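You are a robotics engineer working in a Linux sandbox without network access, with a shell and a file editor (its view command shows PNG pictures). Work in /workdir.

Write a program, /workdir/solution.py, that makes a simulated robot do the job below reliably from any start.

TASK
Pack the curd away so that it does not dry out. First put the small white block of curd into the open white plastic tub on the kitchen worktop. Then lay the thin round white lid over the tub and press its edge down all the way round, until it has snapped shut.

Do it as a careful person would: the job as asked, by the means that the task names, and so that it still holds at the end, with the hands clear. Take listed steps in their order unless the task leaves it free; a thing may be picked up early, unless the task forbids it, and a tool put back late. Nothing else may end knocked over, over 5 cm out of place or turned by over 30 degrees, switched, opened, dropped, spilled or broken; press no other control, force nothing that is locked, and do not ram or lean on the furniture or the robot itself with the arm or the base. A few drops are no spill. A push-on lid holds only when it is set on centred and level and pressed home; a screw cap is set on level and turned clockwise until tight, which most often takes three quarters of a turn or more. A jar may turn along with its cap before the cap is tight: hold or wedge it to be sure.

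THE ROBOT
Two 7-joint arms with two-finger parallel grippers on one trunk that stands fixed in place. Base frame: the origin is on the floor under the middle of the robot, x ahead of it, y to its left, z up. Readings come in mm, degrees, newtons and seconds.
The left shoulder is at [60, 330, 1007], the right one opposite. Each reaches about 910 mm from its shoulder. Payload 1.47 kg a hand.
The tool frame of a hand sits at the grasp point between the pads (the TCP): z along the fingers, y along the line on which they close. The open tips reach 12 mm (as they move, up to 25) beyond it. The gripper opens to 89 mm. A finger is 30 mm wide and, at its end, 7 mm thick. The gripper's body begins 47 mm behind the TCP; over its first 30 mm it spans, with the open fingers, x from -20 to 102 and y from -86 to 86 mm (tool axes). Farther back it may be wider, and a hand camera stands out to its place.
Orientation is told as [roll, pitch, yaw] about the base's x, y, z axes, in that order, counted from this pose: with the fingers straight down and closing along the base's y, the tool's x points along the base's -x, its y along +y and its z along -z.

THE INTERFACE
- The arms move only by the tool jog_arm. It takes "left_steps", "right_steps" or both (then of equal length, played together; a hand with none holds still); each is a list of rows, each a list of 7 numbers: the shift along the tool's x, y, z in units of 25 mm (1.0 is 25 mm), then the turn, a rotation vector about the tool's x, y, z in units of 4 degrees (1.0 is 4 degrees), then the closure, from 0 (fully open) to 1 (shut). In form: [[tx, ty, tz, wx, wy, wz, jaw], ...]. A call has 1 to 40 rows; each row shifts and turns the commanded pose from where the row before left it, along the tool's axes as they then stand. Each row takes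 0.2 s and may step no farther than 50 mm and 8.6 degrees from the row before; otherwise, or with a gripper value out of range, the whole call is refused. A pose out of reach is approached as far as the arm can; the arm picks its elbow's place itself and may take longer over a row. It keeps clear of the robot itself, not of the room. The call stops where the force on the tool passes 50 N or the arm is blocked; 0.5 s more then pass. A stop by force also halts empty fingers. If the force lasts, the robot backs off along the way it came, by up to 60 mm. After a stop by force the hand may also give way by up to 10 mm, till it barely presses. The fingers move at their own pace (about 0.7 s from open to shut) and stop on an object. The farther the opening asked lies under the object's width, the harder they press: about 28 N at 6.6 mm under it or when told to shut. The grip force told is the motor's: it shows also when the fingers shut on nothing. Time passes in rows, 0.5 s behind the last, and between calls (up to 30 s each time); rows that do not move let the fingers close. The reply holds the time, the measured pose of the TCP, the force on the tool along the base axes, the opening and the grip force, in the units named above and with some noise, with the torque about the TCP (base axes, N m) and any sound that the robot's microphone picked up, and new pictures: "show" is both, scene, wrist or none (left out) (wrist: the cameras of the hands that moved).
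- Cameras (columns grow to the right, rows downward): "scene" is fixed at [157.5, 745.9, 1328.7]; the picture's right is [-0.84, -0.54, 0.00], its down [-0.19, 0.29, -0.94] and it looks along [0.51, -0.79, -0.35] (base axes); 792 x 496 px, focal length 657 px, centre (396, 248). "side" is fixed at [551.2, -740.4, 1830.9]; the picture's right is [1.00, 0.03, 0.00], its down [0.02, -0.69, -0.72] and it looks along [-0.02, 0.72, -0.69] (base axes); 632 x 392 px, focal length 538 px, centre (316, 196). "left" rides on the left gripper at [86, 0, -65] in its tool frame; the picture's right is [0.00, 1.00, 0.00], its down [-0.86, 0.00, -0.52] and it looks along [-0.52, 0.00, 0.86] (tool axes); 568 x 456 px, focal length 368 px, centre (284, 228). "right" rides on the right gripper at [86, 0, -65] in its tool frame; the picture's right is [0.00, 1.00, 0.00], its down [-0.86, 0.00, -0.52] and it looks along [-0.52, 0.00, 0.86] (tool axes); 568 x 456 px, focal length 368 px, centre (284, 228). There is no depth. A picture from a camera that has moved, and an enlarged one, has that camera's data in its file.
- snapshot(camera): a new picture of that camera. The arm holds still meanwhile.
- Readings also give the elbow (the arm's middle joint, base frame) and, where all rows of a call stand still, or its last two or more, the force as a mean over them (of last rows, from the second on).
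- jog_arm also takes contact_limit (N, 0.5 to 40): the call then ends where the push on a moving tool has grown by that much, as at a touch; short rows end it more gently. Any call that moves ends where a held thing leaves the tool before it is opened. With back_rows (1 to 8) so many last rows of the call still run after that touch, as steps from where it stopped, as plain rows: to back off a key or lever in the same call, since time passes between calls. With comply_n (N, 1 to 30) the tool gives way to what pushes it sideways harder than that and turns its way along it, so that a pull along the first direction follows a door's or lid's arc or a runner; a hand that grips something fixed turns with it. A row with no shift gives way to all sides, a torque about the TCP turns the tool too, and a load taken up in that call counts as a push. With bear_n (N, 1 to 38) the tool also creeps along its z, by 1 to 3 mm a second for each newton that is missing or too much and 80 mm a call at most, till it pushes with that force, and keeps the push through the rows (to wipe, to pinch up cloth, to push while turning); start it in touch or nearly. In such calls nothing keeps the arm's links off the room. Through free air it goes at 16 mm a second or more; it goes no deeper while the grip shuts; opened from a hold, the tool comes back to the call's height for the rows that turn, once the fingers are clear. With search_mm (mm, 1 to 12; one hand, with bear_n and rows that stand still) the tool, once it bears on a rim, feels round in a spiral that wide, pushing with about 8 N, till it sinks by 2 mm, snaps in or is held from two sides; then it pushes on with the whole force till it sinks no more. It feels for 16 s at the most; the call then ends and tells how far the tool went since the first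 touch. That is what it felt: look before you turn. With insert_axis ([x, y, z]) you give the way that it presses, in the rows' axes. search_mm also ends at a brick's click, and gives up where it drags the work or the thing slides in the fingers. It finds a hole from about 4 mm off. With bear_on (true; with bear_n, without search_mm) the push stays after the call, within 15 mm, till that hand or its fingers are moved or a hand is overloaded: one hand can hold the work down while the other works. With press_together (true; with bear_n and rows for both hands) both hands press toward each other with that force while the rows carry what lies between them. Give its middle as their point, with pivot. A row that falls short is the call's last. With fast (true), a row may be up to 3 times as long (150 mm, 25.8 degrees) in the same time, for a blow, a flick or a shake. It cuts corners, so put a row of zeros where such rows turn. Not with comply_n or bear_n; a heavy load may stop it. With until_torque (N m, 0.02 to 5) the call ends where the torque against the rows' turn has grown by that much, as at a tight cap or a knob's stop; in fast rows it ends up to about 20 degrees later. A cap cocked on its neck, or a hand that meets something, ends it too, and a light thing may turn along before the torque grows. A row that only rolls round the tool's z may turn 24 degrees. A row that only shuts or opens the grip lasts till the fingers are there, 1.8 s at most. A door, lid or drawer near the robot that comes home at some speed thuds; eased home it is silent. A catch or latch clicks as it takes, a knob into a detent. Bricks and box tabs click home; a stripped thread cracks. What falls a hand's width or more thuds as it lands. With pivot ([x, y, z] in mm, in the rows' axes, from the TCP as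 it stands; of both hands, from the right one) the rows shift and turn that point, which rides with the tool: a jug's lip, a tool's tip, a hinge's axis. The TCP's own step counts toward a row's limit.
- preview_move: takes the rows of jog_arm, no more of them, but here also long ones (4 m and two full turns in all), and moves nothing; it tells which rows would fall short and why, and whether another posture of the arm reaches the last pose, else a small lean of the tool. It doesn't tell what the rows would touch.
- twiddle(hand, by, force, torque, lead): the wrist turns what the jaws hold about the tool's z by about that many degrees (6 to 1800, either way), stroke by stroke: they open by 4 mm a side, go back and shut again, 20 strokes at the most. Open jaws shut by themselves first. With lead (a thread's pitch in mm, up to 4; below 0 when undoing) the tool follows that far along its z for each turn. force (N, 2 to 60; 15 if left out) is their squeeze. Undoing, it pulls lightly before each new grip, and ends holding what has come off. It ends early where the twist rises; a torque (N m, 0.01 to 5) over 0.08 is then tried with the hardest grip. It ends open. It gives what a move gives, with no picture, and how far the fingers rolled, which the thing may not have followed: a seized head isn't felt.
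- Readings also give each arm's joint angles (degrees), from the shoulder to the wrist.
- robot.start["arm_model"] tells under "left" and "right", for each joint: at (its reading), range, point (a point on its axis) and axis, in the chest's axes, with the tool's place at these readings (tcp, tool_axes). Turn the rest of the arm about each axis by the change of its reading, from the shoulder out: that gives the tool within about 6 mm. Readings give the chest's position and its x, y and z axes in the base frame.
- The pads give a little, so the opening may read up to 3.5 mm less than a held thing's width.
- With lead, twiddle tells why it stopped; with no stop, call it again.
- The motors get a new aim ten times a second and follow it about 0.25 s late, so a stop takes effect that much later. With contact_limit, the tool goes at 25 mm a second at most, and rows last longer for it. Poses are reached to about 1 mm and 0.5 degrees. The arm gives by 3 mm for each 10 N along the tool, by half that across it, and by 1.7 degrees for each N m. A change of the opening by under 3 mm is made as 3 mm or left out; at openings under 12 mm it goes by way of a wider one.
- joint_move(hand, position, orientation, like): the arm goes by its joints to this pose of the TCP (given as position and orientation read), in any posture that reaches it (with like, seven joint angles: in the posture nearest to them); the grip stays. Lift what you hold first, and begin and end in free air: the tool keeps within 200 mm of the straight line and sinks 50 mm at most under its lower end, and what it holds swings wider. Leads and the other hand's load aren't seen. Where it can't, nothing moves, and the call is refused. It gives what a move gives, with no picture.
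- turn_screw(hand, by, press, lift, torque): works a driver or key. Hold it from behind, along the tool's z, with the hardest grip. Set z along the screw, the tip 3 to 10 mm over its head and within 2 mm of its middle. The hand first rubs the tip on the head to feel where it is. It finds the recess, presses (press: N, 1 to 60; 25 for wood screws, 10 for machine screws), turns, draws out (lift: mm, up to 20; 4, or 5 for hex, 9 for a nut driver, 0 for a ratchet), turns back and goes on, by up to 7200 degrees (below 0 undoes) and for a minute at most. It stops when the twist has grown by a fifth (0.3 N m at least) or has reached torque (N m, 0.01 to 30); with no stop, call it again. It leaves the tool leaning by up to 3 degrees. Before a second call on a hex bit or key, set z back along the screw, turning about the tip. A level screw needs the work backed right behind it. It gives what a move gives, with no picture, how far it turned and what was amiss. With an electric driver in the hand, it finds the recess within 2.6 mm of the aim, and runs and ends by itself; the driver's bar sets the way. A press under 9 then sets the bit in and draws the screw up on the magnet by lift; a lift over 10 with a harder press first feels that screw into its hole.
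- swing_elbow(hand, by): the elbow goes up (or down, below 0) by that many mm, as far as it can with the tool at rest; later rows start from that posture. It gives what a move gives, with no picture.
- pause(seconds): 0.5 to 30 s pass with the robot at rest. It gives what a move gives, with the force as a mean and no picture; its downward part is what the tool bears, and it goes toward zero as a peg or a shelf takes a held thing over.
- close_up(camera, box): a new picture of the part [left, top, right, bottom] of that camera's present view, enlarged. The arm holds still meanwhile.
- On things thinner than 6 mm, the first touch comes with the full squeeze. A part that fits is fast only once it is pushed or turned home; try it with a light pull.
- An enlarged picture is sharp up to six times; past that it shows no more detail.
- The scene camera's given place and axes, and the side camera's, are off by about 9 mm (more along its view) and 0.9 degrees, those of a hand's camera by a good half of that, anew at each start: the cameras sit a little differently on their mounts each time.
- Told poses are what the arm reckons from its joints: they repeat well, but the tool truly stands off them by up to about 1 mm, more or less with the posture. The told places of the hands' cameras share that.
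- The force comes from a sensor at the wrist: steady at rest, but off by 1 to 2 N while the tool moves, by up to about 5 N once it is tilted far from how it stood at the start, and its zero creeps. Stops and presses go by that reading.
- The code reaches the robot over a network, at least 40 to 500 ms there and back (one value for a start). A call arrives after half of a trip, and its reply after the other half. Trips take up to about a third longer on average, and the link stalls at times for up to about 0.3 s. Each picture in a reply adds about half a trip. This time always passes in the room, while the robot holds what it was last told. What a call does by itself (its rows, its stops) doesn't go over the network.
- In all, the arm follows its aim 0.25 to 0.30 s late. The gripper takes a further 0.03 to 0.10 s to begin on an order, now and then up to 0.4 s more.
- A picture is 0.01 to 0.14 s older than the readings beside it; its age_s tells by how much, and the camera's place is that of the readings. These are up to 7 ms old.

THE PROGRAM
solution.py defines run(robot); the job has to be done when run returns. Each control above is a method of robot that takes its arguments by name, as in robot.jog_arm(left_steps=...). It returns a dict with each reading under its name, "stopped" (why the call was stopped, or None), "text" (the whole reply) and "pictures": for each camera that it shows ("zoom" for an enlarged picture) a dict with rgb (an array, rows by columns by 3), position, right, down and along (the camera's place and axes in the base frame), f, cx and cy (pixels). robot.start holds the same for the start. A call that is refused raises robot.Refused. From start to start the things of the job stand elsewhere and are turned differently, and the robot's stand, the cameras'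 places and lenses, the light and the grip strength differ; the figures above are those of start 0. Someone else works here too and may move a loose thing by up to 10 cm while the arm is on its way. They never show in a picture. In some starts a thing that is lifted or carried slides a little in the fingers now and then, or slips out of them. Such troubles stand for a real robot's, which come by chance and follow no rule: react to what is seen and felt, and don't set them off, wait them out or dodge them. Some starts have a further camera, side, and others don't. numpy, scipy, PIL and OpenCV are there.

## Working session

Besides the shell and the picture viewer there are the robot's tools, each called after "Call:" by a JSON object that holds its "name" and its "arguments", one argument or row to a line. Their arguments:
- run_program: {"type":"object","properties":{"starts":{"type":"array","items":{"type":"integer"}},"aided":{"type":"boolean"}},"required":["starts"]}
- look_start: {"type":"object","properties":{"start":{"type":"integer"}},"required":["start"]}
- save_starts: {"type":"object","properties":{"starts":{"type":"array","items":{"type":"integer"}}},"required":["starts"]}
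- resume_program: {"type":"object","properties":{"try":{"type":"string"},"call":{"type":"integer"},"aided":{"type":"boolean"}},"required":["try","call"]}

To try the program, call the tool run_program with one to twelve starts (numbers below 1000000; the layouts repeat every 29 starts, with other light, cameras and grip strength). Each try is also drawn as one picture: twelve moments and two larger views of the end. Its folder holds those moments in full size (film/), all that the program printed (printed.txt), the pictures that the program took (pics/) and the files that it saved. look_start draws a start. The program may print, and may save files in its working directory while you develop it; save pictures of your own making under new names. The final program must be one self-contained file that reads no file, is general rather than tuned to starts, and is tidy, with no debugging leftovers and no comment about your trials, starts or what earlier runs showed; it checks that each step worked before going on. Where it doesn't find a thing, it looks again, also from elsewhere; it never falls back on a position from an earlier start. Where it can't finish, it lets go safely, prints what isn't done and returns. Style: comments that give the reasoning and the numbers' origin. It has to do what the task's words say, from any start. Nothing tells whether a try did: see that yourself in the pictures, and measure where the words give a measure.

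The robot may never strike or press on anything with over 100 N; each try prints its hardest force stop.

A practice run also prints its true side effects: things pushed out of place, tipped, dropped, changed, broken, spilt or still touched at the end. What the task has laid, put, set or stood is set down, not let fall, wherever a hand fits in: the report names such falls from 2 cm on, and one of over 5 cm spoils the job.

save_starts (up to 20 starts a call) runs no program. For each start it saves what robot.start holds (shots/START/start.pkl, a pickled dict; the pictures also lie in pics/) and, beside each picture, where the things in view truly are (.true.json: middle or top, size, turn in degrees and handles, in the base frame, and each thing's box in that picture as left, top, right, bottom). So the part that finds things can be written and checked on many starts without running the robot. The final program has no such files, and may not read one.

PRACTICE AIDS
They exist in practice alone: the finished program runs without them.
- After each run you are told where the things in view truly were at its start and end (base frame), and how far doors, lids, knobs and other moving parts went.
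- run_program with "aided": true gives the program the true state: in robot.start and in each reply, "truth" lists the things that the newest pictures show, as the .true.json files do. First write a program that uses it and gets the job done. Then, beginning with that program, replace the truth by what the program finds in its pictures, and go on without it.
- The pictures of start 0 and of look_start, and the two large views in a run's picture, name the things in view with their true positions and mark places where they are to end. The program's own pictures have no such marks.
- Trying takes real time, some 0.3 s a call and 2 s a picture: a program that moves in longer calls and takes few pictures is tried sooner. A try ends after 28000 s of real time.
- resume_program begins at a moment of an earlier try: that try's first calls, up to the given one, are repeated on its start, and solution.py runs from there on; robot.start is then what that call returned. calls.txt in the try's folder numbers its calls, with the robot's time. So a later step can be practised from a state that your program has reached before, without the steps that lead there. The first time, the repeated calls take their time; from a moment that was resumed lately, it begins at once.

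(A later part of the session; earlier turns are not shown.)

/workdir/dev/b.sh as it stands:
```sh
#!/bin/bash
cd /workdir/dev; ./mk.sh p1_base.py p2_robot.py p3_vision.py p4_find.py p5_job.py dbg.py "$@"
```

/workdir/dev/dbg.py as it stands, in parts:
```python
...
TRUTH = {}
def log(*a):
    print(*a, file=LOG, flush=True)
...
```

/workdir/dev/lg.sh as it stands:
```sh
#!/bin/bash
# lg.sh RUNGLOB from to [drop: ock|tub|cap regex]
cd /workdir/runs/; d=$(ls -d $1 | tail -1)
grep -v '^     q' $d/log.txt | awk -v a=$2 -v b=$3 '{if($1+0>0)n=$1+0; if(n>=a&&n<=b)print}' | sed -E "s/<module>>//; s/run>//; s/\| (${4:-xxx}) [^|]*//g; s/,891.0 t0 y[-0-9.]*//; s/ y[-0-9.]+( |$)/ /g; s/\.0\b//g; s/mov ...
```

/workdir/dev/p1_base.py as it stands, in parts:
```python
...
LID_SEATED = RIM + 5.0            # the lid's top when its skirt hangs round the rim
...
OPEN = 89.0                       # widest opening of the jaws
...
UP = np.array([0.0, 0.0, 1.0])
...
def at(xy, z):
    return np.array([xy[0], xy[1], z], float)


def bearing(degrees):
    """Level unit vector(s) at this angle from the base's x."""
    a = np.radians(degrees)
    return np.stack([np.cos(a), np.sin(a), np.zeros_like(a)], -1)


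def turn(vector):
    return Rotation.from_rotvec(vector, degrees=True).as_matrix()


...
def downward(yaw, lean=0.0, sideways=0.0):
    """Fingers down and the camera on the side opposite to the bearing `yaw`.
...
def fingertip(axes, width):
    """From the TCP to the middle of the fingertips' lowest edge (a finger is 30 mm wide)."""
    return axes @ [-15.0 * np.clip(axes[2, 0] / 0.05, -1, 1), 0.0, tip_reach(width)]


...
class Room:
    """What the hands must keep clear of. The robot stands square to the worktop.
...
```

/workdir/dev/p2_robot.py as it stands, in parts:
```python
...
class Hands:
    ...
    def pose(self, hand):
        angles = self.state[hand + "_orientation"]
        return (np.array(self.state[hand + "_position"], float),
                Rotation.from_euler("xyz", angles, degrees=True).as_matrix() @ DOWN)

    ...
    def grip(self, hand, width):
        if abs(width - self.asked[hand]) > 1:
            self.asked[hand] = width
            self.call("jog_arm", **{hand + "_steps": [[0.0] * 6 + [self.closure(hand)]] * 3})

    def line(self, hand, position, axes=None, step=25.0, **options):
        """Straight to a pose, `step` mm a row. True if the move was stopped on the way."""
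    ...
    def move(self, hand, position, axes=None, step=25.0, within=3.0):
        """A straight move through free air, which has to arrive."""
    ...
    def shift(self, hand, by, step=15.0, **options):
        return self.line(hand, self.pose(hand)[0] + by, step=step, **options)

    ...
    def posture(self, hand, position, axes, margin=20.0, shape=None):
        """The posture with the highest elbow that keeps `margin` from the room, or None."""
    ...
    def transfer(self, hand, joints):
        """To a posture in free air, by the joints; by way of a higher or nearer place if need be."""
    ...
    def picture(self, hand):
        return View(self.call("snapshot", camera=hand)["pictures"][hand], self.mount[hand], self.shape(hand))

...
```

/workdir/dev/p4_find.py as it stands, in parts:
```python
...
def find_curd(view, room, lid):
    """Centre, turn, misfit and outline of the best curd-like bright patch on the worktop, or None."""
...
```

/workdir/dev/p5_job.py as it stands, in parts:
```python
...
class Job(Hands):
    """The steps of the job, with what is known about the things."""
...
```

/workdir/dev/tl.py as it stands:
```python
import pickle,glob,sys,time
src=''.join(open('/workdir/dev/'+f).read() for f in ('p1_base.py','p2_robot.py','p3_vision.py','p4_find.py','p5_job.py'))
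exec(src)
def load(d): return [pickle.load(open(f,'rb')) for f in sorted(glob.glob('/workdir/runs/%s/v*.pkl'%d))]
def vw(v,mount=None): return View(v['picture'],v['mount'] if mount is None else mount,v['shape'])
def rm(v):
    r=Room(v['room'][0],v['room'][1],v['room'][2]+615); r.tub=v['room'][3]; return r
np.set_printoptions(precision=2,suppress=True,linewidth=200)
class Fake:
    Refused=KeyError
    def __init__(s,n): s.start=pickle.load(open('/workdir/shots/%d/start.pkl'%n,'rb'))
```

Call:
{"name": "run_program", "arguments": {
  "starts": [0,1,5,9],
  "aided": true
}}

```text
start 0: the program ran to its end; ended at 170 s after 86 calls; force stops 0; side effects: none; picture: runs/031_start0/film.png
truly, at the start (base frame, mm): curd block middle [677.0, 315.0, 850.0], turned -87.0 degrees; cream tub middle [632.0, 72.0, 891.0], turned -109.0 degrees
truly, at the end (base frame, mm): curd block middle [658.0, 115.0, 850.0], turned -132.0 degrees; cheese tub top [625.0, 26.0, 834.0], turned -102.0 degrees; cream tub middle [625.0, 26.0, 891.0], turned -102.0 degrees; honey jar lid middle [610.0, 595.0, 936.0], turned -120.0 degrees; honey jar middle [610.0, 595.0, 883.0], turned -120.0 degrees; stereo power knob middle [777.0, 470.0, 1020.0], turned to 0.0 degrees (shut 0.0, open 70.0); stereo volume knob middle [778.0, 375.0, 1020.0], turned to 0.0 degrees (shut 0.0, open 240.0); stereo tuning knob middle [777.0, 280.0, 1020.0], turned to 0.0 degrees (shut 0.0, open 270.0)
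truly, parts that move: far kitchen drawer slides from 0 (shut) to 343 (open) mm: 0 at the start, 0 to 0 on the way, 0 at the end; stereo tuning knob turns from 0 (shut) to 270 (open) degrees: 0 at the start, 0 to 0 on the way, 0 at the end; stereo volume knob turns from 0 (shut) to 240 (open) degrees: 0 at the start, 0 to 0 on the way, 0 at the end; far cassette flap turns from 0 (shut) to 38 (open) degrees: -0 at the start, -0 to -0 on the way, -0 at the end; stereo power knob turns from 0 (shut) to 70 (open) degrees: 0 at the start, 0 to 0 on the way, 0 at the end; near cassette flap turns from 0 (shut) to 38 (open) degrees: -0 at the start, -0 to -0 on the way, -0 at the end; middle kitchen drawer slides from 0 (shut) to 343 (open) mm: 0 at the start, 0 to 0 on the way, 0 at the end; near kitchen drawer slides from 0 (shut) to 343 (open) mm: 0 at the start, 0 to 0 on the way, 0 at the end
Trying again: the curd is no longer where it was.
Trying again: what the left hand held slipped out.
Trying again: the curd lies where neither a grasp nor a push fits.
Trying again: the curd lies where neither a grasp nor a push fits.
Trying again: the curd lies where neither a grasp nor a push fits.
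Trying again: the curd lies where neither a grasp nor a push fits.
Trying again: the curd lies where neither a grasp nor a push fits.
Trying again: the curd lies where neither a grasp nor a push fits.
Trying again: the curd lies where neither a grasp nor a push fits.
Not done: put the curd into the tub; lay the lid on and press it shut. The last trouble: the curd lies where neither a grasp nor a push fits.

start 1: the program ran to its end; ended at 203 s after 95 calls; force stops 0; side effects: none; picture: runs/031_start1/film.png
truly, at the start (base frame, mm): curd block middle [745.0, 194.0, 850.0], turned 2.0 degrees; cream tub middle [642.0, -3.0, 891.0], turned -147.0 degrees; honey jar lid middle [610.0, 507.0, 936.0], turned -120.0 degrees; honey jar middle [610.0, 507.0, 883.0], turned -120.0 degrees; low crate middle [635.0, 597.0, 915.0], turned -90.0 degrees
truly, at the end (base frame, mm): curd block middle [656.0, 52.0, 850.0], turned -29.0 degrees; cheese tub top [619.0, -35.0, 834.0], turned -133.0 degrees; cream tub middle [619.0, -35.0, 891.0], turned -133.0 degrees; honey jar lid middle [610.0, 507.0, 936.0], turned -120.0 degrees; honey jar middle [610.0, 507.0, 883.0], turned -120.0 degrees; stereo power knob middle [777.0, 382.0, 1020.0], turned to 0.0 degrees (shut 0.0, open 70.0); low crate middle [635.0, 597.0, 915.0], turned -90.0 degrees; stereo volume knob middle [778.0, 287.0, 1020.0], turned to 0.0 degrees (shut 0.0, open 240.0)
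truly, parts that move: far kitchen drawer slides from 0 (shut) to 343 (open) mm: 0 at the start, 0 to 0 on the way, 0 at the end; stereo tuning knob turns from 0 (shut) to 270 (open) degrees: 0 at the start, 0 to 0 on the way, 0 at the end; stereo volume knob turns from 0 (shut) to 240 (open) degrees: 0 at the start, 0 to 0 on the way, 0 at the end; stereo power knob turns from 0 (shut) to 70 (open) degrees: 0 at the start, 0 to 0 on the way, 0 at the end; far cassette flap turns from 0 (shut) to 38 (open) degrees: -0 at the start, -0 to -0 on the way, -0 at the end; near cassette flap turns from 0 (shut) to 38 (open) degrees: -0 at the start, -0 to -0 on the way, -0 at the end; middle kitchen drawer slides from 0 (shut) to 343 (open) mm: 0 at the start, 0 to 0 on the way, 0 at the end
Trying again: the curd is no longer where it was.
Trying again: what the left hand held slipped out.
Trying again: the curd lies where neither a grasp nor a push fits.
Trying again: the curd lies where neither a grasp nor a push fits.
Trying again: the curd lies where neither a grasp nor a push fits.
Trying again: the curd lies where neither a grasp nor a push fits.
Trying again: the curd lies where neither a grasp nor a push fits.
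Trying again: the curd lies where neither a grasp nor a push fits.
Trying again: the curd lies where neither a grasp nor a push fits.
Not done: put the curd into the tub; lay the lid on and press it shut. The last trouble: the curd lies where neither a grasp nor a push fits.

start 5: the program ran to its end; ended at 372 s after 210 calls; force stops 0; side effects: none; picture: runs/031_start5/film.png
truly, at the start (base frame, mm): curd block middle [820.0, 85.0, 850.0], turned -23.0 degrees; cream tub middle [575.0, 26.0, 891.0], turned 180.0 degrees
truly, at the end (base frame, mm): curd block middle [564.0, 25.0, 854.0], turned 2.0 degrees; cream tub middle [577.0, 22.0, 891.0], turned 180.0 degrees; honey jar lid middle [610.0, 504.0, 936.0], turned -120.0 degrees; honey jar middle [610.0, 504.0, 883.0], turned -120.0 degrees; stereo power knob middle [777.0, 379.0, 1020.0], turned to 0.0 degrees (shut 0.0, open 70.0); low crate middle [635.0, 594.0, 915.0], turned -90.0 degrees; stereo volume knob middle [778.0, 284.0, 1020.0], turned to 0.0 degrees (shut 0.0, open 240.0)
truly, parts that move: stereo tuning knob turns from 0 (shut) to 270 (open) degrees: 0 at the start, 0 to 0 on the way, 0 at the end; far kitchen drawer slides from 0 (shut) to 343 (open) mm: 0 at the start, 0 to 0 on the way, 0 at the end; stereo volume knob turns from 0 (shut) to 240 (open) degrees: 0 at the start, 0 to 0 on the way, 0 at the end; stereo power knob turns from 0 (shut) to 70 (open) degrees: 0 at the start, 0 to 0 on the way, 0 at the end; far cassette flap turns from 0 (shut) to 38 (open) degrees: -0 at the start, -0 to -0 on the way, -0 at the end; near cassette flap turns from 0 (shut) to 38 (open) degrees: -0 at the start, -0 to -0 on the way, -0 at the end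; middle kitchen drawer slides from 0 (shut) to 343 (open) mm: 0 at the start, 0 to 0 on the way, 0 at the end
Trying again: the tub is not to be seen under the lid.
Trying again: the tub is not to be seen under the lid.
Trying again: the tub is not to be seen under the lid.
Trying again: the lid is no longer where it was.
Trying again: the tub is not to be seen under the lid.
Trying again: the tub is not to be seen under the lid.
The curd is in the tub; the lid has snapped shut and is pressed down all the way round.

start 9: the program ran to its end; ended at 610 s after 322 calls; force stops 0; side effects: none; picture: runs/031_start9/film.png
truly, at the start (base frame, mm): curd block middle [791.0, 43.0, 850.0], turned -168.0 degrees; cream tub middle [603.0, 77.0, 891.0], turned 9.0 degrees
truly, at the end (base frame, mm): curd block middle [600.0, 108.0, 854.0], turned 40.0 degrees; cream tub middle [582.0, 87.0, 891.0], turned 5.0 degrees; honey jar lid middle [610.0, 452.0, 936.0], turned -120.0 degrees; honey jar middle [610.0, 452.0, 883.0], turned -120.0 degrees; low crate middle [635.0, 542.0, 915.0], turned -90.0 degrees; stereo power knob middle [777.0, 327.0, 1020.0], turned to 0.0 degrees (shut 0.0, open 70.0)
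truly, parts that move: stereo tuning knob turns from 0 (shut) to 270 (open) degrees: 0 at the start, 0 to 0 on the way, 0 at the end; far kitchen drawer slides from 0 (shut) to 343 (open) mm: 0 at the start, 0 to 0 on the way, 0 at the end; stereo volume knob turns from 0 (shut) to 240 (open) degrees: 0 at the start, 0 to 0 on the way, 0 at the end; stereo power knob turns from 0 (shut) to 70 (open) degrees: 0 at the start, 0 to 0 on the way, 0 at the end; far cassette flap turns from 0 (shut) to 38 (open) degrees: -0 at the start, -0 to -0 on the way, -0 at the end; near cassette flap turns from 0 (shut) to 38 (open) degrees: -0 at the start, -0 to -0 on the way, -0 at the end; middle kitchen drawer slides from 0 (shut) to 343 (open) mm: 0 at the start, 0 to 0 on the way, 0 at the end
Trying again: the curd is no longer where it was.
Trying again: the tub is no longer where it was.
Trying again: the tub is no longer where it was.
Trying again: the lid is no longer where it was.
The curd is in the tub; the lid has snapped shut and is pressed down all the way round.
```

```bash
cd /workdir/dev; ./lg.sh 031_start0 22 50 cap | grep -v "^relief" | cut -c1-190; echo; ./lg.sh 031_start1 34 52 cap | cut -c1-190
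```

```text
22 calibrate>look>picture l t41 p 542,114.9,1103.8 o -0.2,53.2,155.7 F -1.7,-1.4,0.1 w 88.7 ff 0  | ock 677,315,850 t0 | tub 632,72 
23 locate>look>transfer l t43 p 600.7,88.8,1132.7 o 0.1,31.1,155.9 F -0.6,-0.8,-0.6 w 88.7 ff 0.1  | ock 677,315,850 t0 | tub 632,72 
24 locate>look>picture l t43 p 600.7,88.8,1132.7 o 0.1,31.1,155.9 F -0.6,-0.8,-0.6 w 88.7 ff 0.1  | ock 677,315,850 t0 | tub 632,72 
25 locate>look>transfer l t46 p 641.5,314.4,1030 o 0,31.4,178.5 F -1,-0.1,-0.1 w 88.7 ff 0  | ock 677,315,850 t0 | tub 632,72
26 locate>look>picture l t46 p 641.5,314.4,1030 o 0,31.4,178.5 F -1,-0.1,-0.1 w 88.7 ff 0  | ock 677,315,850 t0 | tub 632,72
27 pack_curd>take_curd>grip l t49 p 641.1,315.2,1029.7 o 0,31.4,178.5 F -1.2,-0.4,-0.3 w 82.1 ff 0  | ock 677,315,850 t0 | tub 632,72
28 pack_curd>take_curd>transfer l t53 p 678.4,313.7,933.4 o 0.1,-0.2,3.1 F 0.1,-0.2,-0.2 w 82.1 ff 0.1  | ock 599,309,850 t0 | tub 632,72 
29 take_curd>mv l t54 p 679,314,911.4 o 0,0.3,2.9 F 0,-0.3,-0.3 w 82.1 ff 0.1  | ock 599,309,850 t0 | tub 632,72 
30 pack_curd>take_curd>picture l t54 p 679,314,911.4 o 0,0.3,2.9 F 0,-0.3,-0.3 w 82.1 ff 0.1  | ock 599,309,850 t0 | tub 632,72 
curd_is_at [0.   0.01 0.03] 36
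FAILED the curd is no longer where it was
31 back_off>shift>line l t56 p 679.1,313.2,981.1 o -0.1,0.2,2.9 F 0.1,-0.3,0 w 82.1 ff 0  | ock 599,309,850 t0 | tub 632,72 
32 locate>look>transfer l t61 p 596.3,87.7,1131.4 o -0.3,31.2,155.7 F -0.9,-0.9,-0.6 w 82.1 ff 0.2  | ock 599,309,850 t0 | tub 632,72 
33 locate>look>grip l t62 p 596.2,88,1131.9 o 0.1,31,155.9 F -0.7,-0.8,-0.6 w 88.7 ff 0  | ock 599,309,850 t0 | tub 632,72 
34 locate>look>picture l t62 p 596.2,88,1131.9 o 0.1,31,155.9 F -0.7,-0.8,-0.6 w 88.7 ff 0  | ock 599,309,850 t0 | tub 632,72 
35 locate>look>transfer l t65 p 638.2,313,1029.9 o -0.1,31.4,178.2 F -1.1,-0.2,-0.4 w 88.7 ff 0.1  | ock 599,309,850 t0 | tub 632,72
36 locate>look>picture l t65 p 638.2,313,1029.9 o -0.1,31.4,178.2 F -1.1,-0.2,-0.4 w 88.7 ff 0.1  | ock 599,309,850 t0 | tub 632,72
37 locate>look>transfer l t68 p 561,309.7,1030.1 o 0,31.3,177.9 F -1.5,-0.2,0 w 88.7 ff 0.2  | ock 599,309,850 t0 | tub 632,72
38 locate>look>picture l t68 p 561,309.7,1030.1 o 0,31.3,177.9 F -1.5,-0.2,0 w 88.7 ff 0.2  | ock 599,309,850 t0 | tub 632,72
39 pack_curd>take_curd>grip l t70 p 561,309.6,1030.1 o 0,31.3,177.8 F -1.4,-0.4,-0.2 w 82.1 ff 0.1  | ock 599,309,850 t0 | tub 632,72
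40 pack_curd>take_curd>transfer l t73 p 601.5,307.8,933.1 o -0.1,-0.2,89.8 F 0.1,-0.2,-0.3 w 82.1 ff 0  | ock 599,309,850 t0 | tub 632,72 
41 take_curd>mv l t74 p 600,308.3,911.5 o 0.2,0.1,90.5 F 0.1,-0.4,-0.2 w 82.1 ff 0.1  | ock 599,309,850 t0 | tub 632,72 
42 pack_curd>take_curd>picture l t74 p 600,308.3,911.5 o 0.2,0.1,90.5 F 0.1,-0.4,-0.2 w 82.1 ff 0.1  | ock 599,309,850 t0 | tub 632,72 
curd_is_at [0.02 0.22 0.32] 36
43 pack_curd>take_curd>line l t79 p 600.2,308.4,863.2 o 0.2,0.1,89.9 F -0.1,-0.4,-0.2 w 82.1 ff 0  | ock 599,309,850 t0 | tub 632,72 
44 take_curd>squeeze_curd>grip l t81 p 600.3,308.5,863.5 o 0.2,0.1,89.9 F 0.1,-0.3,-0.3 w 61.9 ff 0.2  | ock 599,309,850 t0 | tub 632,72 
45 take_curd>squeeze_curd>grip l t82 p 600.7,308.5,864.3 o 0.1,0.1,89.9 F -0.7,-0.3,2.5 w 45.6 ff 2.7  | ock 601,309,850 t0 | tub 632,72 
squeeze 53.67202253916537 44.67202253916537 3.1666666666666665
49 take_curd>mv l t88 p 599.4,308.3,877.3 o 0.1,0.1,89.9 F 0.3,-0.5,-1.4 w 45.2 ff 2.7  | ock 600,309,863 t0 | tub 632,72 
50 take_curd>mv l t91 p 601,308.3,1020.6 o 0.1,0.1,89.9 F 0.2,-0.6,-1.5 w 45.2 ff 2.4  | ock 601,309,1006 t0 | tub 632,72 

34 locate>look>grip l t67 p 608.4,15.9,1132.1 o -0.2,31.3,150.1 F -1.2,0.1,-0.7 w 88.8 ff 0.1  | ock 724,247,850 t0 | tub 642,-3 
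35 locate>look>picture l t67 p 608.4,15.9,1132.1 o -0.2,31.3,150.1 F -1.2,0.1,-0.7 w 88.8 ff 0.1  | ock 724,247,850 t0 | tub 642,-3 
relief 0.007823772728443146 False
36 locate>look>transfer l t69 p 707.3,199.7,1099.7 o -0.1,31.2,168.4 F -0.8,-0.2,-0.6 w 88.8 ff 0  | ock 724,247,850 t0 | tub 642,-3
37 locate>look>picture l t69 p 707.3,199.7,1099.7 o -0.1,31.2,168.4 F -0.8,-0.2,-0.6 w 88.8 ff 0  | ock 724,247,850 t0 | tub 642,-3
38 locate>look>transfer l t71 p 685.8,251.3,1029.9 o 0.1,31.4,172.8 F -1,0.3,-0.7 w 88.8 ff 0.2  | ock 724,247,850 t0 | tub 642,-3
39 locate>look>picture l t71 p 685.8,251.3,1029.9 o 0.1,31.4,172.8 F -1,0.3,-0.7 w 88.8 ff 0.2  | ock 724,247,850 t0 | tub 642,-3
40 pack_curd>take_curd>grip l t74 p 686,250.9,1029.6 o 0,31.3,172.7 F -0.8,0.2,-1 w 82.1 ff 0.2  | ock 724,247,850 t0 | tub 642,-3
41 pack_curd>take_curd>transfer l t78 p 654.4,242.9,1069.8 o -0.1,-16.1,9 F -0.5,0.1,-0.4 w 82.1 ff 0  | ock 724,247,850 t0 | tub 642,-3
42 pack_curd>take_curd>transfer l t79 p 701.7,242,930.4 o 0,-16,9.1 F -1.2,-1.2,-1 w 82.1 ff 0.1  | ock 724,247,850 t0 | tub 642,-3
43 take_curd>mv l t81 p 708.4,243,907.8 o 0,-16.1,9.1 F -0.6,-0.6,-0.4 w 82.1 ff 0  | ock 724,247,850 t0 | tub 642,-3
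44 pack_curd>take_curd>picture l t81 p 708.4,243,907.8 o 0,-16.1,9.1 F -0.6,-0.6,-0.4 w 82.1 ff 0  | ock 724,247,850 t0 | tub 642,-3
curd_is_at [0.46 0.54 0.67] 36
45 pack_curd>take_curd>line l t86 p 720.6,245.5,863.8 o 0,-16,8.6 F -0.6,-0.2,-0.1 w 82.1 ff 0.1  | ock 724,247,850 t0 | tub 642,-3
46 take_curd>squeeze_curd>grip l t87 p 720.6,245.5,864 o 0,-16,8.6 F -0.6,-0.2,-0.2 w 62.1 ff 0  | ock 724,247,850 t0 | tub 642,-3
47 take_curd>squeeze_curd>grip l t89 p 720.8,245.6,864.6 o 0,-16,8.6 F -0.4,-0.2,1.1 w 46 ff 2.2  | ock 725,246,850 t0 | tub 642,-3
squeeze 54.31128582051504 45.31128582051504 2.6
51 take_curd>squeeze_curd>grip l t95 p 720.8,245.6,863.6 o 0,-16,8.6 F -0.4,-0.2,-0.2 w 58.9 ff 0.1  | ock 724,246,850 t0 | tub 642,-3
52 take_curd>squeeze_curd>grip l t97 p 720.9,245.4,864.9 o -0.1,-16.1,8.6 F 0.1,-0.3,2 w 43.9 ff 4.5  | ock 725,246,850 t0 | tub 642,-3
squeeze 54.31128582051504 42.111285820515036 4.166666666666667
```

```bash
cd /workdir/dev; ./lg.sh 031_start0 50 58 cap | grep -v "^relief" | cut -c1-190; echo; ./lg.sh 031_start1 56 66 cap | cut -c1-190; for n in 0 1; do sed -n '1,400p' ../runs/031_start$n/calls.txt | sed -n '50,62p' | cut -c1-200; done | head -0
```

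```text
50 take_curd>mv l t91 p 601,308.3,1020.6 o 0.1,0.1,89.9 F 0.2,-0.6,-1.5 w 45.2 ff 2.4  | ock 601,309,1006 t0 | tub 632,72 
51 pack_curd>lower_curd>transfer l t93 p 633.5,84.8,1022.3 o 0.2,0.1,89.7 F -0.8,-1.6,-0.5 w 44.1 ff 0.1 STOP | ock 658,115,850 t0 | tub 625,26 
   >> ['heard: thud', 'stopped (left hand): the held thing left the tool; the commanded pose is now the measured one']
FAILED what the left hand held slipped out
53 locate>look>transfer l t96 p 596.3,87.6,1131.5 o 0.1,31.3,156 F -0.8,-0.8,-0.7 w 44.1 ff 0.2  | ock 658,115,850 t0 | tub 625,26 
54 locate>look>grip l t98 p 596.5,88.1,1131.5 o 0.1,31.3,155.9 F -0.7,-1.1,-0.6 w 88.7 ff 0.2  | ock 658,115,850 t0 | tub 625,26 
55 locate>look>picture l t98 p 596.5,88.1,1131.5 o 0.1,31.3,155.9 F -0.7,-1.1,-0.6 w 88.7 ff 0.2  | ock 658,115,850 t0 | tub 625,26 
56 locate>look>transfer l t100 p 591.4,45.8,1131.4 o 0,31.3,152 F -0.3,-1.3,-0.5 w 88.7 ff 0  | ock 658,115,850 t0 | tub 625,26 
57 locate>look>picture l t100 p 591.4,45.8,1131.4 o 0,31.3,152 F -0.3,-1.3,-0.5 w 88.7 ff 0  | ock 658,115,850 t0 | tub 625,26 
58 locate>look>transfer l t103 p 561.4,309.4,1029.6 o 0.2,31.2,177.5 F -0.7,-0.4,-0.5 w 88.7 ff 0  | ock 658,115,850 t0 | tub 625,26

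56 take_curd>mv l t104 p 691.4,245.5,877 o 0,-16,8.6 F -0.4,-0.5,-1.3 w 43.7 ff 3.2  | ock 696,246,862 t0 | tub 642,-3
57 take_curd>mv l t107 p 691.4,245.1,1019.1 o 0,-16,8.6 F -0.4,0.1,-1.5 w 43.7 ff 3.9  | ock 696,246,1004 t0 | tub 642,-3
58 pack_curd>lower_curd>transfer l t109 p 643.7,0.5,1023.8 o -0.1,-8.1,8.7 F -0.4,-0.5,0 w 42.1 ff 0.1 STOP | ock 656,52,850 t0 | tub 619,-35 
   >> ['heard: thud', 'stopped (left hand): the held thing left the tool; the commanded pose is now the measured one']
FAILED what the left hand held slipped out
60 locate>look>transfer l t114 p 608.7,14.9,1132.2 o -0.3,31.2,150 F -1.6,0.4,-0.4 w 42.1 ff 0  | ock 656,52,850 t0 | tub 619,-35 
61 locate>look>grip l t116 p 608.9,14.8,1132.1 o -0.3,31.2,149.9 F -1.6,0.3,-0.5 w 88.8 ff 0.1  | ock 656,52,850 t0 | tub 619,-35 
62 locate>look>picture l t116 p 608.9,14.8,1132.1 o -0.3,31.2,149.9 F -1.6,0.3,-0.5 w 88.8 ff 0.1  | ock 656,52,850 t0 | tub 619,-35 
63 locate>look>transfer l t118 p 585.9,-12.6,1131.6 o -0.3,31.2,146.9 F -1.2,1.2,-0.5 w 88.8 ff 0  | ock 656,52,850 t0 | tub 619,-35 
64 locate>look>picture l t118 p 585.9,-12.6,1131.6 o -0.3,31.2,146.9 F -1.2,1.2,-0.5 w 88.8 ff 0  | ock 656,52,850 t0 | tub 619,-35 
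relief 0.008498478680849075 False
65 locate>look>transfer l t120 p 685.6,252.4,1029.4 o 0.1,31,172.8 F -0.6,0.4,-0.8 w 88.8 ff 0.1  | ock 656,52,850 t0 | tub 619,-35
66 locate>look>picture l t120 p 685.6,252.4,1029.4 o 0.1,31,172.8 F -0.6,0.4,-0.8 w 88.8 ff 0.1  | ock 656,52,850 t0 | tub 619,-35
```

```bash
cd /workdir/dev; cat > t21.py <<'EOF'
from tl import *
from PIL import Image
ims=[]
for n in (0,1):
    V=load('031_start%d'%n); v=V[-1]
    print(n,v['who'],np.round(v['room'][:3]),v['room'][3],v['curd'],v['lid'],v['truth']['curd block']['centre'])
    ims.append(v['picture']['rgb'])
    print(find_curd(vw(v),rm(v),v['lid'])[:3])
Image.fromarray(np.hstack(ims)).save('/tmp/a.png')
EOF
python3 t21.py
```

```text
0 locate>look>picture [ 524.  476. -416.] [626.28  26.01] [659.04 114.37] [630.84 -95.51] [658.0, 115.0, 850.0]
(array([658.9, 114.2]), 48.0, 1.6146108431901192)
1 locate>look>picture [ 525.  386. -515.] [619.41 -35.63] [656.74  50.61] [ 628.6  -196.77] [656.0, 52.0, 850.0]
(array([656.81,  50.7 ]), 60.0, 1.6575967421451836)
```

View /tmp/a.png

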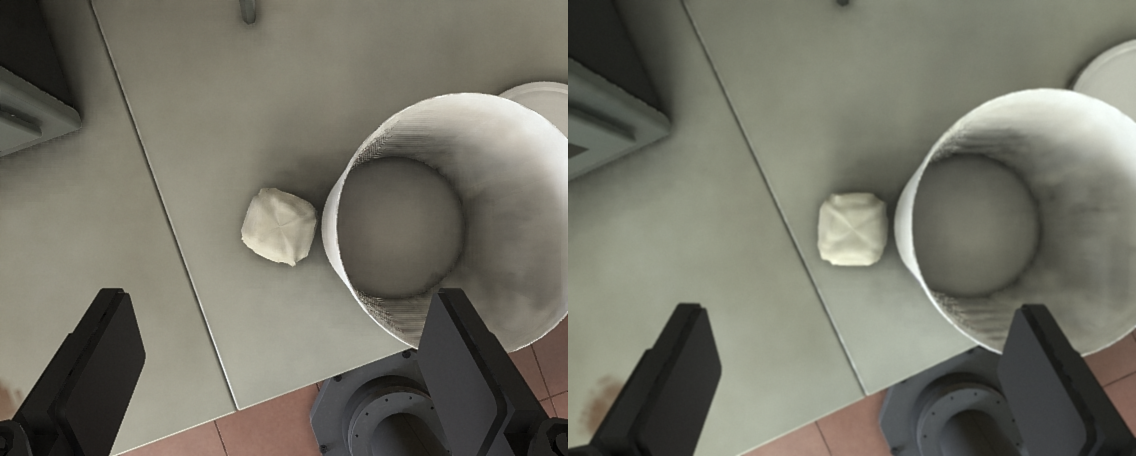

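```bash
cd /workdir/dev; for n in 5 9; do echo == $n; grep -E "^(on tub|foot|touch|press|FAILED|watch|rim|squeeze)|heard|lay_lid>shift|touch_lid>move.*lambda|<lambda>" ../runs/031_start$n/log.txt | sed -E 's/([0-9]\.[0-9]{1})[0-9]+/\1/g; s/\| ock[^|]*//; s/ o [-0-9.,]+//; s/ w [0-9.]+ ff [0-9.]+//; s/,891.0 t0 y[-0-9.]*//' | cut -c1-150; done
```

```text
== 5
squeeze 61.6 52.6 2.8
squeeze 61.6 49.9 3.7
rim [ 0.0  -1.2] 0.6 0.9
rim [-0.4 -2.0] 0.5 0.9
on tub [-5.8 -0.5] 0.3 1.0 False
watch [-1.5 -0.5] 0.9 0.9 tub [14.8  2.3] 0.3
watch [-4.0 -0.3] 0.9 0.9 tub [13.3 -0.6] 0.3
104 lay_lid>shift>line r t164 p 449.5,47.2,976.5 F 2.0,-2.2,-0.5  | tub 572.0,27.0 | cap 571.0,27.0,952.0 t0 y-180.0
105 lay_lid>shift>line r t165 p 424.9,51.8,1006.9 F 1.5,-1.9,-0.4  | tub 572.0,27.0 | cap 571.0,27.0,952.0 t0 y-180.0
on tub [-3.4   1.1] 1.0 0.9 True
foot [614.1 -22.1] 0.0 lid [570.6  26.3]
foot [614.1 -16.1] 0.0 lid [570.6  26.3]
foot [622.4  -17.1] 0.1 lid [570.6  26.3]
FAILED the tub is not to be seen under the lid
on tub [-3.4  0.8 ] 0.9 0.9 True
foot [614.0 -22.4] 0.0 lid [570.5  26.0]
foot [638.0  13.5] 0.0 lid [570.5  26.0]
foot [614.0 -14.4] 0.0 lid [570.5  26.0]
FAILED the tub is not to be seen under the lid
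on tub [-3.7  0.7] 1.0 0.9 True
foot [637.7  15.4] 0.0 lid [570.2  25.9]
foot [620.1 -16.9] 0.0 lid [570.2  25.9]
foot [623.0 -15.4] 0.1 lid [570.2  25.9]
FAILED the tub is not to be seen under the lid
on tub [-3.5  1.0] 1.0 0.9 True
foot [571.5  26.3] 0.2 lid [570.4  26.2]
touch 0.0 0.0 957.2
   >> ['heard: snap']
touch 40.0 -30 957.1
press [-11.3    7.2] 0.2 1.0 true [0.4 0.6]
FAILED the lid is no longer where it was
on tub [-1.3 -0.1] 1.0 0.9 True
foot [613.6 -20.2] 0.0 lid [570.1  26.2]
foot [629.2   -5.7] 0.1 lid [570.1  26.2]
foot [619.9 -12.8] 0.0 lid [570.1  26.2]
FAILED the tub is not to be seen under the lid
on tub [-1.2 -0.1] 1.0 0.9 True
foot [611.7 -26.3] 0.0 lid [570.2  26.1]
foot [613.7 -18.3] 0.0 lid [570.2  26.1]
foot [613.7 -20.3] 0.0 lid [570.2  26.1]
FAILED the tub is not to be seen under the lid
on tub [-1.2 -0.2] 1.0 0.9 True
foot [613.7 -22.3] 0.0 lid [570.2  26.1]
foot [620.4 -13.3] 0.0 lid [570.2  26.1]
foot [571.4  26.2] 0.2 lid [570.2  26.1]
touch 40.0 -30 957.3
press [-11.7  12.8] 0.1 1.0 true [0.5 0.7]
touch 40.0 0 957.2
press [ 4.2 -1.3] 0.3 0.9 true [ 0.5 -0.2]
touch 40.0 30 957.2
press [ 0.9 -1.7] 0.3 0.9 true [ 1.5 -0.2]
touch 40.0 210 957.2
press [ 0.0 -1.5] 0.3 0.9 true [ 2.5 -1.2]
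touch 40.0 180 957.1
press [ 3.4 -2.7] 0.3 0.9 true [ 3.5 -2.2]
touch 40.0 150 957.1
press [ 3.7 -3.9] 0.3 0.9 true [ 4.5 -3.2]
on tub [ 4.3 -4.5] 1.0 0.9 True
foot [576.8  21.6] 0.3 lid [575.8  21.6]
== 9
FAILED the curd is no longer where it was
squeeze 55.0 46.0 3.1
rim [ 3.4 -0.5 ] 0.6 1.0
rim [ 8.4 -0.5] 0.4 1.0
FAILED the tub is no longer where it was
rim [-1.2 -2.1] 0.5 1.0
rim [-2.8 -4.2] 0.5 1.0
on tub [ 57.4 100.5] 0.3 0.9 False
watch [-0.5  1.1] 0.9 0.9 tub [11.7  8.4] 0.3
watch [-3.8  1.4] 0.9 0.9 tub [ 64.8 105.0] 0.3
FAILED the tub is no longer where it was
watch [-0.5  1.1] 0.9 0.9 tub [13.3  8.4] 0.3
watch [-3.6  1.1] 0.9 0.9 tub [ 64.8 101.5] 0.3
130 lay_lid>shift>line r t230 p 478.0,80.5,976.9 F 0.6,-1.1,0.2  | tub 600.0,82.0 | cap 602.0,81.0,956.0 t3 y180.0
131 lay_lid>shift>line r t231 p 452.4,81.0,1006.8 F 0.5,-0.8,0.1  | tub 600.0,82.0 | cap 602.0,81.0,956.0 t3 y180.0
on tub [-4.9  0.3] 1.0 0.9 True
foot [599.2    82.2] 0.3 lid [600.0   82.3]
touch 0.0 0.0 960.3
touch 48.0 0 958.1
touch 48.0 90 960.5
touch 48.0 180 961.4
touch 48.0 270 960.9
touch 48.0 6.9 958.5
161 <lambda>>shift>line l t289 p 633.8,96.9,984.4 F 0.6,0.6,1.9  | tub 595.0,82.0 | cap 596.0,82.0,956.0 t4 y179.0
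on tub [-5.9  0.4] 1.0 0.9 True
foot [594.1  82.5] 0.3 lid [593.2  82.6]
touch 0.0 0.0 960.7
touch 48.0 0 957.8
touch 48.0 90 961.1
touch 48.0 180 961.3
touch 48.0 270 960.2
touch 48.0 -14.4 958.2
192 <lambda>>shift>line l t347 p 628.1,84.4,984.8 F 1.4,0.0,1.9  | tub 589.0,85.0 | cap 589.0,85.0,956.0 t3 y179.0
on tub [-7.1  3.0] 1.0 0.9 True
foot [587.9  85.1] 0.3 lid [586.9  85.5]
touch 0.0 0.0 960.2
touch 48.0 0 957.4
touch 48.0 90 961.0
touch 48.0 180 961.4
touch 48.0 270 959.1
touch 48.0 -25.4 957.3
223 <lambda>>shift>line l t406 p 613.7,72.8,983.9 F 1.0,-0.3,2.2  | tub 583.0,87.0 | cap 583.0,87.0,956.0 t5 y178.0
on tub [-7.0  3.3] 1.0 0.9 True
foot [582.1  87.9] 0.3 lid [580.8  88.5]
touch 0.0 0.0 960.5
touch 48.0 0 957.7
touch 48.0 90 961.3
touch 48.0 180 961.4
touch 48.0 270 958.5
touch 48.0 -37.1 956.8
254 <lambda>>shift>line l t464 p 603.9,68.2,983.7 F 0.6,-0.4,2.3  | tub 577.0,91.0 | cap 577.0,91.0,955.0 t4 y178.0
on tub [-6.7   4.7] 1.0 0.9 True
foot [576.3  92.2] 0.3 lid [575.3  92.6]
touch 0.0 0.0 957.9
touch 0.0 -24.7 957.8
press [-0.4  0.0] 0.7 0.9 true [ 0.6 -1.2]
   >> ['heard: snap']
touch 40.0 -30 955.7
press [ 2.7 -7.3] 0.2 0.9 true [ 1.6 -1.2]
FAILED the lid is no longer where it was
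on tub [ 0.0 -0.6] 1.0 0.9 True
foot [577.2  91.8 ] 0.3 lid [576.4  91.6]
touch 40.0 -30 955.8
press [-1.0  4.8] 0.2 0.9 true [ 0.7 -0.8 ]
touch 40.0 0 955.9
press [ 0.5 -0.7] 0.3 0.9 true [ 1.7 -0.8 ]
touch 40.0 30 956.1
press [-1.4 -1.6] 0.6 0.9 true [ 1.7 -1.8 ]
touch 40.0 210 955.9
press [ 3.7 -0.0] 0.5 0.9 true [ 2.7 -1.8 ]
touch 40.0 180 956.0
press [ 4.5 -1.7 ] 0.6 0.9 true [ 3.7 -2.8 ]
touch 40.0 150 956.0
press [ 5.0 -3.9] 0.6 0.9 true [ 4.7 -3.8 ]
on tub [ 3.4 -3.7] 1.0 0.9 True
foot [581.3  88.2] 0.3 lid [580.6  88.1]
```

```bash
cd /workdir/runs; python3 - <<'EOF'
import re,glob
for f in sorted(glob.glob('0[123]*/log.txt')):
    last=None; out=[]
    for l in open(f):
        t=re.search(r'\| tub ([-\d.]+),([-\d.]+),[-\d.]+ t(\d+) y([-\d.]+)',l); c=re.search(r'\| cap ([-\d.]+),([-\d.]+),([-\d.]+) t(\d+) y([-\d.]+)',l)
        if t and c and 948<float(c[3])<958:
            s=(int(float(c[3])<953.5), round((float(c[5])-float(t[4]))%360))
            if s!=last: out.append('%s:%s%d'%(l.split()[0],'S' if s[0] else 'u',s[1]))
            last=s
    if out: print(f[:-8],' '.join(out)[:200])
EOF
```

```text
026_start6 9:u101 33:u103
027_start0 112:u293 138:u292 143:u293 144:u294 167:S293 264:S294 277:S293 283:S294 284:S293
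027_start12 92:S64
027_start6 93:u98 119:u99 131:u98 132:u99 136:u98 138:u99 147:u98 158:u99 159:u98 184:u99 195:S99 201:S98 206:S99 212:S98
028_start6 1:u98 8:u99 10:u98
029_start6 1:u98 6:S97
030_start0 91:S290 159:S291 169:S290 228:S291 246:S290 256:S291 262:S290 272:S291
031_start5 104:S359 196:S0 204:S359
031_start9 130:u171 140:u170 192:u171 193:u170 223:u171 264:S171 305:S172 311:S171
```

```bash
cd /workdir/dev; ./lg.sh 031_start9 159 167 ock | cut -c1-170; cat > e19.py <<'EOF'
def run(robot):
    j = Job(robot); h = 'left'
    j.room = Room(524, 332, 151)
    j.picture(h)
    def st(tag):
        c, t = TRUTH['cream tub cap'], TRUTH['cream tub']
        print(tag, np.round(j.pose(h)[0], 1), j.state['left_contact_force'], c['centre'], c['tilt'], c['yaw'], t['centre'][:2], t['tilt'], t['yaw'], j.snapped)
    c = np.array(TRUTH['cream tub cap']['centre']); j.room.tub = np.array(TRUTH['cream tub']['centre'][:2])
    W = OPEN; OFF = 25
    j.grip(h, W)
    A = downward(180, -8)
    spot = at(j.room.tub, LID_SEATED) + OFF * bearing(0)
    touch = spot - fingertip(A, W)
    j.transfer(h, j.posture(h, touch + 30 * UP, A, 4.0))
    j.move(h, touch + 14 * UP, A); st('0')
    j.line(h, touch - 10 * UP, A, step=1.0, contact_limit=2.0); st('touch')
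    for a in (4, 4, 4, 4, 4, 4, -4, -4, -4):
        p, ax = j.pose(h); o = at(j.room.tub, 0); R = turn(UP * a)
        j.line(h, o + R @ (p - o) - [0.7, 0, 0], R @ ax, step=0.4, bear_n=2.5); st(a)
    j.shift(h, 40 * UP); st('up')
EOF
./b.sh e19.py
```

```text
159 touch_lid>mv l t282 p 642.1,98.9,998.1 o 0,-8,112.6 F 0.4,0.3,-0.5 w 19.6 ff 0  | tub 599,82 | cap 601,82,956 t4 
160 seat_lid>touch_lid>line l t286 p 642.3,98,985.4 o 0,-8,112.5 F 0.1,-0.1,0.4 w 19.6 ff 0.1 STOP | tub 599,82 | cap 601,82,956 t4 
touch 48 6.911227119024387 958.5647049481744
161 <lambda>>shift>line l t289 p 633.8,96.9,984.4 o 0,-8,112.6 F 0.6,0.6,1.9 w 19.6 ff 0.1  | tub 595,82 | cap 596,82,956 t4 
162 touch_lid>mv l t290 p 643.1,99,1017.8 o 0,-8,112.5 F 0.2,0,-0.2 w 19.6 ff 0  | tub 595,82 | cap 595,82,956 t4 
163 lid_on_tub>look>transfer l t292 p 563,98.7,1131.7 o 0.1,31.2,155.4 F 0.5,0.4,-0.4 w 19.6 ff 0.1  | tub 595,82 | cap 595,82,956 t4 
164 lid_on_tub>look>grip l t294 p 562.9,98.5,1131.6 o 0,31.2,155.3 F 0.4,0.3,-0.3 w 88.5 ff 0.1  | tub 595,82 | cap 595,82,956 t4 
165 lid_on_tub>look>picture l t294 p 562.9,98.5,1131.6 o 0,31.2,155.3 F 0.4,0.3,-0.3 w 88.5 ff 0.1  | tub 595,82 | cap 595,82,956 t4 
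on tub [-5.95113765  0.46832933] 1 0.9967709119815062 True
166 lid_on_tub>look>transfer l t297 p 457.3,145.5,1050.3 o 0.2,67,155.2 F 0.5,-0.2,-0.7 w 88.9 ff 0.1  | tub 595,82 | cap 595,82,956 t4 
167 lid_on_tub>look>picture l t297 p 457.3,145.5,1050.3 o 0.2,67,155.2 F 0.5,-0.2,-0.7 w 88.9 ff 0.1  | tub 595,82 | cap 595,82,956 t4 
foot [594.12498025  82.58008984] 0.3416666666666667 lid [593.25680135  82.68646355]
```

Call:
{"name": "resume_program", "arguments": {
  "try": "031_start9",
  "call": 165,
  "aided": true
}}

```text
start 9: the program ran to its end; ended at 325 s after 14 calls; force stops 0; side effects: none; picture: runs/032_start9/film.png
truly, at the start (base frame, mm): curd block middle [791.0, 43.0, 850.0], turned -168.0 degrees; cream tub middle [603.0, 77.0, 891.0], turned 9.0 degrees
truly, at the end (base frame, mm): curd block middle [605.0, 105.0, 854.0], turned 51.0 degrees; cream tub middle [590.0, 81.0, 891.0], turned 16.0 degrees; cream tub cap middle [590.0, 81.0, 952.0], turned -172.0 degrees; stereo tuning knob middle [777.0, 137.0, 1020.0], turned to 0.0 degrees (shut 0.0, open 270.0); far cassette flap middle [781.0, 167.0, 911.0], turned to -0.0 degrees (shut 0.0, open 38.0); stereo volume knob middle [777.0, 232.0, 1020.0], turned to 0.0 degrees (shut 0.0, open 240.0); near cassette flap middle [781.0, 297.0, 911.0], turned to -0.0 degrees (shut 0.0, open 38.0); stereo power knob middle [777.0, 327.0, 1020.0], turned to 0.0 degrees (shut 0.0, open 70.0); middle kitchen drawer middle [708.0, 160.0, 725.0], slid to 0.0 (shut 0.0, open 343.0); stereo middle [919.0, 232.0, 998.0], turned -90.0 degrees; honey jar lid middle [610.0, 452.0, 936.0], turned -120.0 degrees; glue bottle middle [880.0, 282.0, 1215.0], turned 180.0 degrees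; honey jar middle [610.0, 452.0, 883.0], turned -120.0 degrees
truly, parts that move: stereo tuning knob turns from 0 (shut) to 270 (open) degrees: 0 at the start, 0 to 0 on the way, 0 at the end; far kitchen drawer slides from 0 (shut) to 343 (open) mm: 0 at the start, 0 to 0 on the way, 0 at the end; stereo volume knob turns from 0 (shut) to 240 (open) degrees: 0 at the start, 0 to 0 on the way, 0 at the end; stereo power knob turns from 0 (shut) to 70 (open) degrees: 0 at the start, 0 to 0 on the way, 0 at the end; far cassette flap turns from 0 (shut) to 38 (open) degrees: -0 at the start, -0 to -0 on the way, -0 at the end; near cassette flap turns from 0 (shut) to 38 (open) degrees: -0 at the start, -0 to -0 on the way, -0 at the end; middle kitchen drawer slides from 0 (shut) to 343 (open) mm: 0 at the start, 0 to 0 on the way, 0 at the end
0 [633.3  82.1 984.3] [-0.1, -0.1, -0.5] [595.0, 82.0, 956.0] 4 179.0 [595.0, 82.0] 0 9.0 False
touch [634.2  82.3 972.9] [0.0, 0.2, 0.6] [595.0, 82.0, 956.0] 4 179.0 [595.0, 82.0] 0 9.0 False
4 [633.8  84.5 972.7] [0.1, 0.2, 2.7] [595.0, 82.0, 956.0] 4 -178.0 [594.0, 82.0] 0 12.0 False
4 [632.3  87.2 971.6] [0.3, -0.1, 1.5] [593.0, 82.0, 954.0] 1 -174.0 [593.0, 82.0] 0 14.0 False
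4 [631.2  89.  970.8] [0.0, 0.6, 2.6] [593.0, 81.0, 952.0] 0 -171.0 [593.0, 81.0] 0 17.0 False
4 [629.7  91.5 970.9] [0.2, -0.3, 2.5] [593.0, 82.0, 952.0] 0 -167.0 [593.0, 82.0] 0 17.0 False
4 [628.3  93.8 971. ] [0.8, 0.9, 2.5] [592.0, 82.0, 952.0] 0 -164.0 [593.0, 82.0] 0 18.0 False
4 [626.9  96.1 971. ] [0.1, 0.3, 2.5] [592.0, 82.0, 952.0] 0 -160.0 [592.0, 82.0] 0 18.0 False
-4 [626.7  93.9 970.9] [1.3, -0.1, 2.6] [591.0, 82.0, 952.0] 0 -164.0 [592.0, 82.0] 0 17.0 False
-4 [627.3  91.2 970.8] [0.6, 0.0, 2.5] [591.0, 82.0, 952.0] 0 -168.0 [591.0, 82.0] 0 17.0 False
-4 [627.2  88.4 970.8] [0.3, 0.3, 2.3] [590.0, 81.0, 952.0] 0 -172.0 [590.0, 81.0] 0 16.0 False
up [ 627.7   88.  1009.6] [0.2, 0.3, -0.4] [590.0, 81.0, 952.0] 0 -172.0 [590.0, 81.0] 0 16.0 False
```

```bash
cd /workdir/dev; grep -n -B4 -A1 "^rim" ../runs/031_start9/log.txt | grep -v " q " | sed -E 's/\| cap.*//; s/,891.0 t0 y[-0-9.]*//; s/\.0\b//g' | cut -c1-210; cat > t21.py <<'EOF'
from tl import *
from PIL import Image
V=[v for v in load('031_start5') if 'lid_on_tub' in v['who']]
W=[v for v in load('031_start9') if 'watch' in v['who'] or 'lower' in v['who']]
Image.fromarray(np.vstack([np.hstack([v['picture']['rgb'] for v in V[2:5]]),np.hstack([v['picture']['rgb'] for v in (W[1],W[3],W[5])])])).save('/tmp/a.png')
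EOF
python3 t21.py
```

```text
82-55 pack_curd>lower_curd>transfer r t97 p 607.1,76.3,1027.9 o -0.2,-7.7,1.1 F 0.2,0.3,-1.6 w 46.9 ff 2.2  | ock 620,76,1006 t24 y176 | tub 603,77 
84-56 pack_curd>lower_curd>line r t99 p 606.8,77.7,1006.7 o 0.2,-8.1,1.1 F 0,0.1,-1.6 w 46.9 ff 1.6  | ock 620,78,985 t23 y176 | tub 603,77 
85-57 pack_curd>lower_curd>picture r t99 p 606.8,77.7,1006.7 o 0.2,-8.1,1.1 F 0,0.1,-1.6 w 46.9 ff 1.6  | ock 620,78,985 t23 y176 | tub 603,77 
86:rim [ 3.42160562 -0.5914585 ] 0.6833333333333333 1.0354405191591338
87-58 pack_curd>lower_curd>line r t103 p 607.9,77.3,949.5 o 0.2,-8.1,1.1 F 0,-0.1,-1.4 w 46.9 ff 2.2  | ock 621,77,927 t23 y176 | tub 603,77 
88-59 pack_curd>lower_curd>picture r t103 p 607.9,77.3,949.5 o 0.2,-8.1,1.1 F 0,-0.1,-1.4 w 46.9 ff 2.2  | ock 621,77,927 t23 y176 | tub 603,77 
89:rim [ 8.44357185 -0.55856583] 0.4 1.0799999999999998
90-FAILED the tub is no longer where it was
--
95-63 pack_curd>lower_curd>transfer r t110 p 616.3,86,1035.2 o -0.1,19.7,-143.2 F 0.5,-0.1,-1 w 46.9 ff 1.5  | ock 615,86,1009 t49 y30 | tub 603,77 
97-64 pack_curd>lower_curd>line r t112 p 615.8,85.8,1013 o 0.3,20.3,-143.1 F 0.4,-0.3,-0.8 w 46.9 ff 1.7  | ock 615,86,987 t50 y30 | tub 603,77 
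98-65 pack_curd>lower_curd>picture r t112 p 615.8,85.8,1013 o 0.3,20.3,-143.1 F 0.4,-0.3,-0.8 w 46.9 ff 1.7  | ock 614,86,987 t50 y30 | tub 603,77 
99:rim [-1.23932689 -2.13831579] 0.5333333333333333 1.0217800316726022
100-66 pack_curd>lower_curd>line r t116 p 615.9,85.2,951.6 o -0.2,20.1,-143.2 F 0.3,-0.2,-1 w 46.9 ff 1.9  | ock 614,85,926 t50 y30 | tub 603,77 
101-67 pack_curd>lower_curd>picture r t116 p 615.9,85.2,951.6 o -0.2,20.1,-143.2 F 0.3,-0.2,-1 w 46.9 ff 1.9  | ock 614,85,926 t50 y30 | tub 603,77 
102:rim [-2.82291465 -4.28903373] 0.5083333333333333 1.0477512284366752
103-68 pack_curd>lower_curd>line r t119 p 615.5,86.1,917.1 o -0.2,20,-143.7 F 0.4,-0.1,-1.3 w 46.9 ff 1.9  | ock 614,86,891 t50 y29 | tub 603,77 
```

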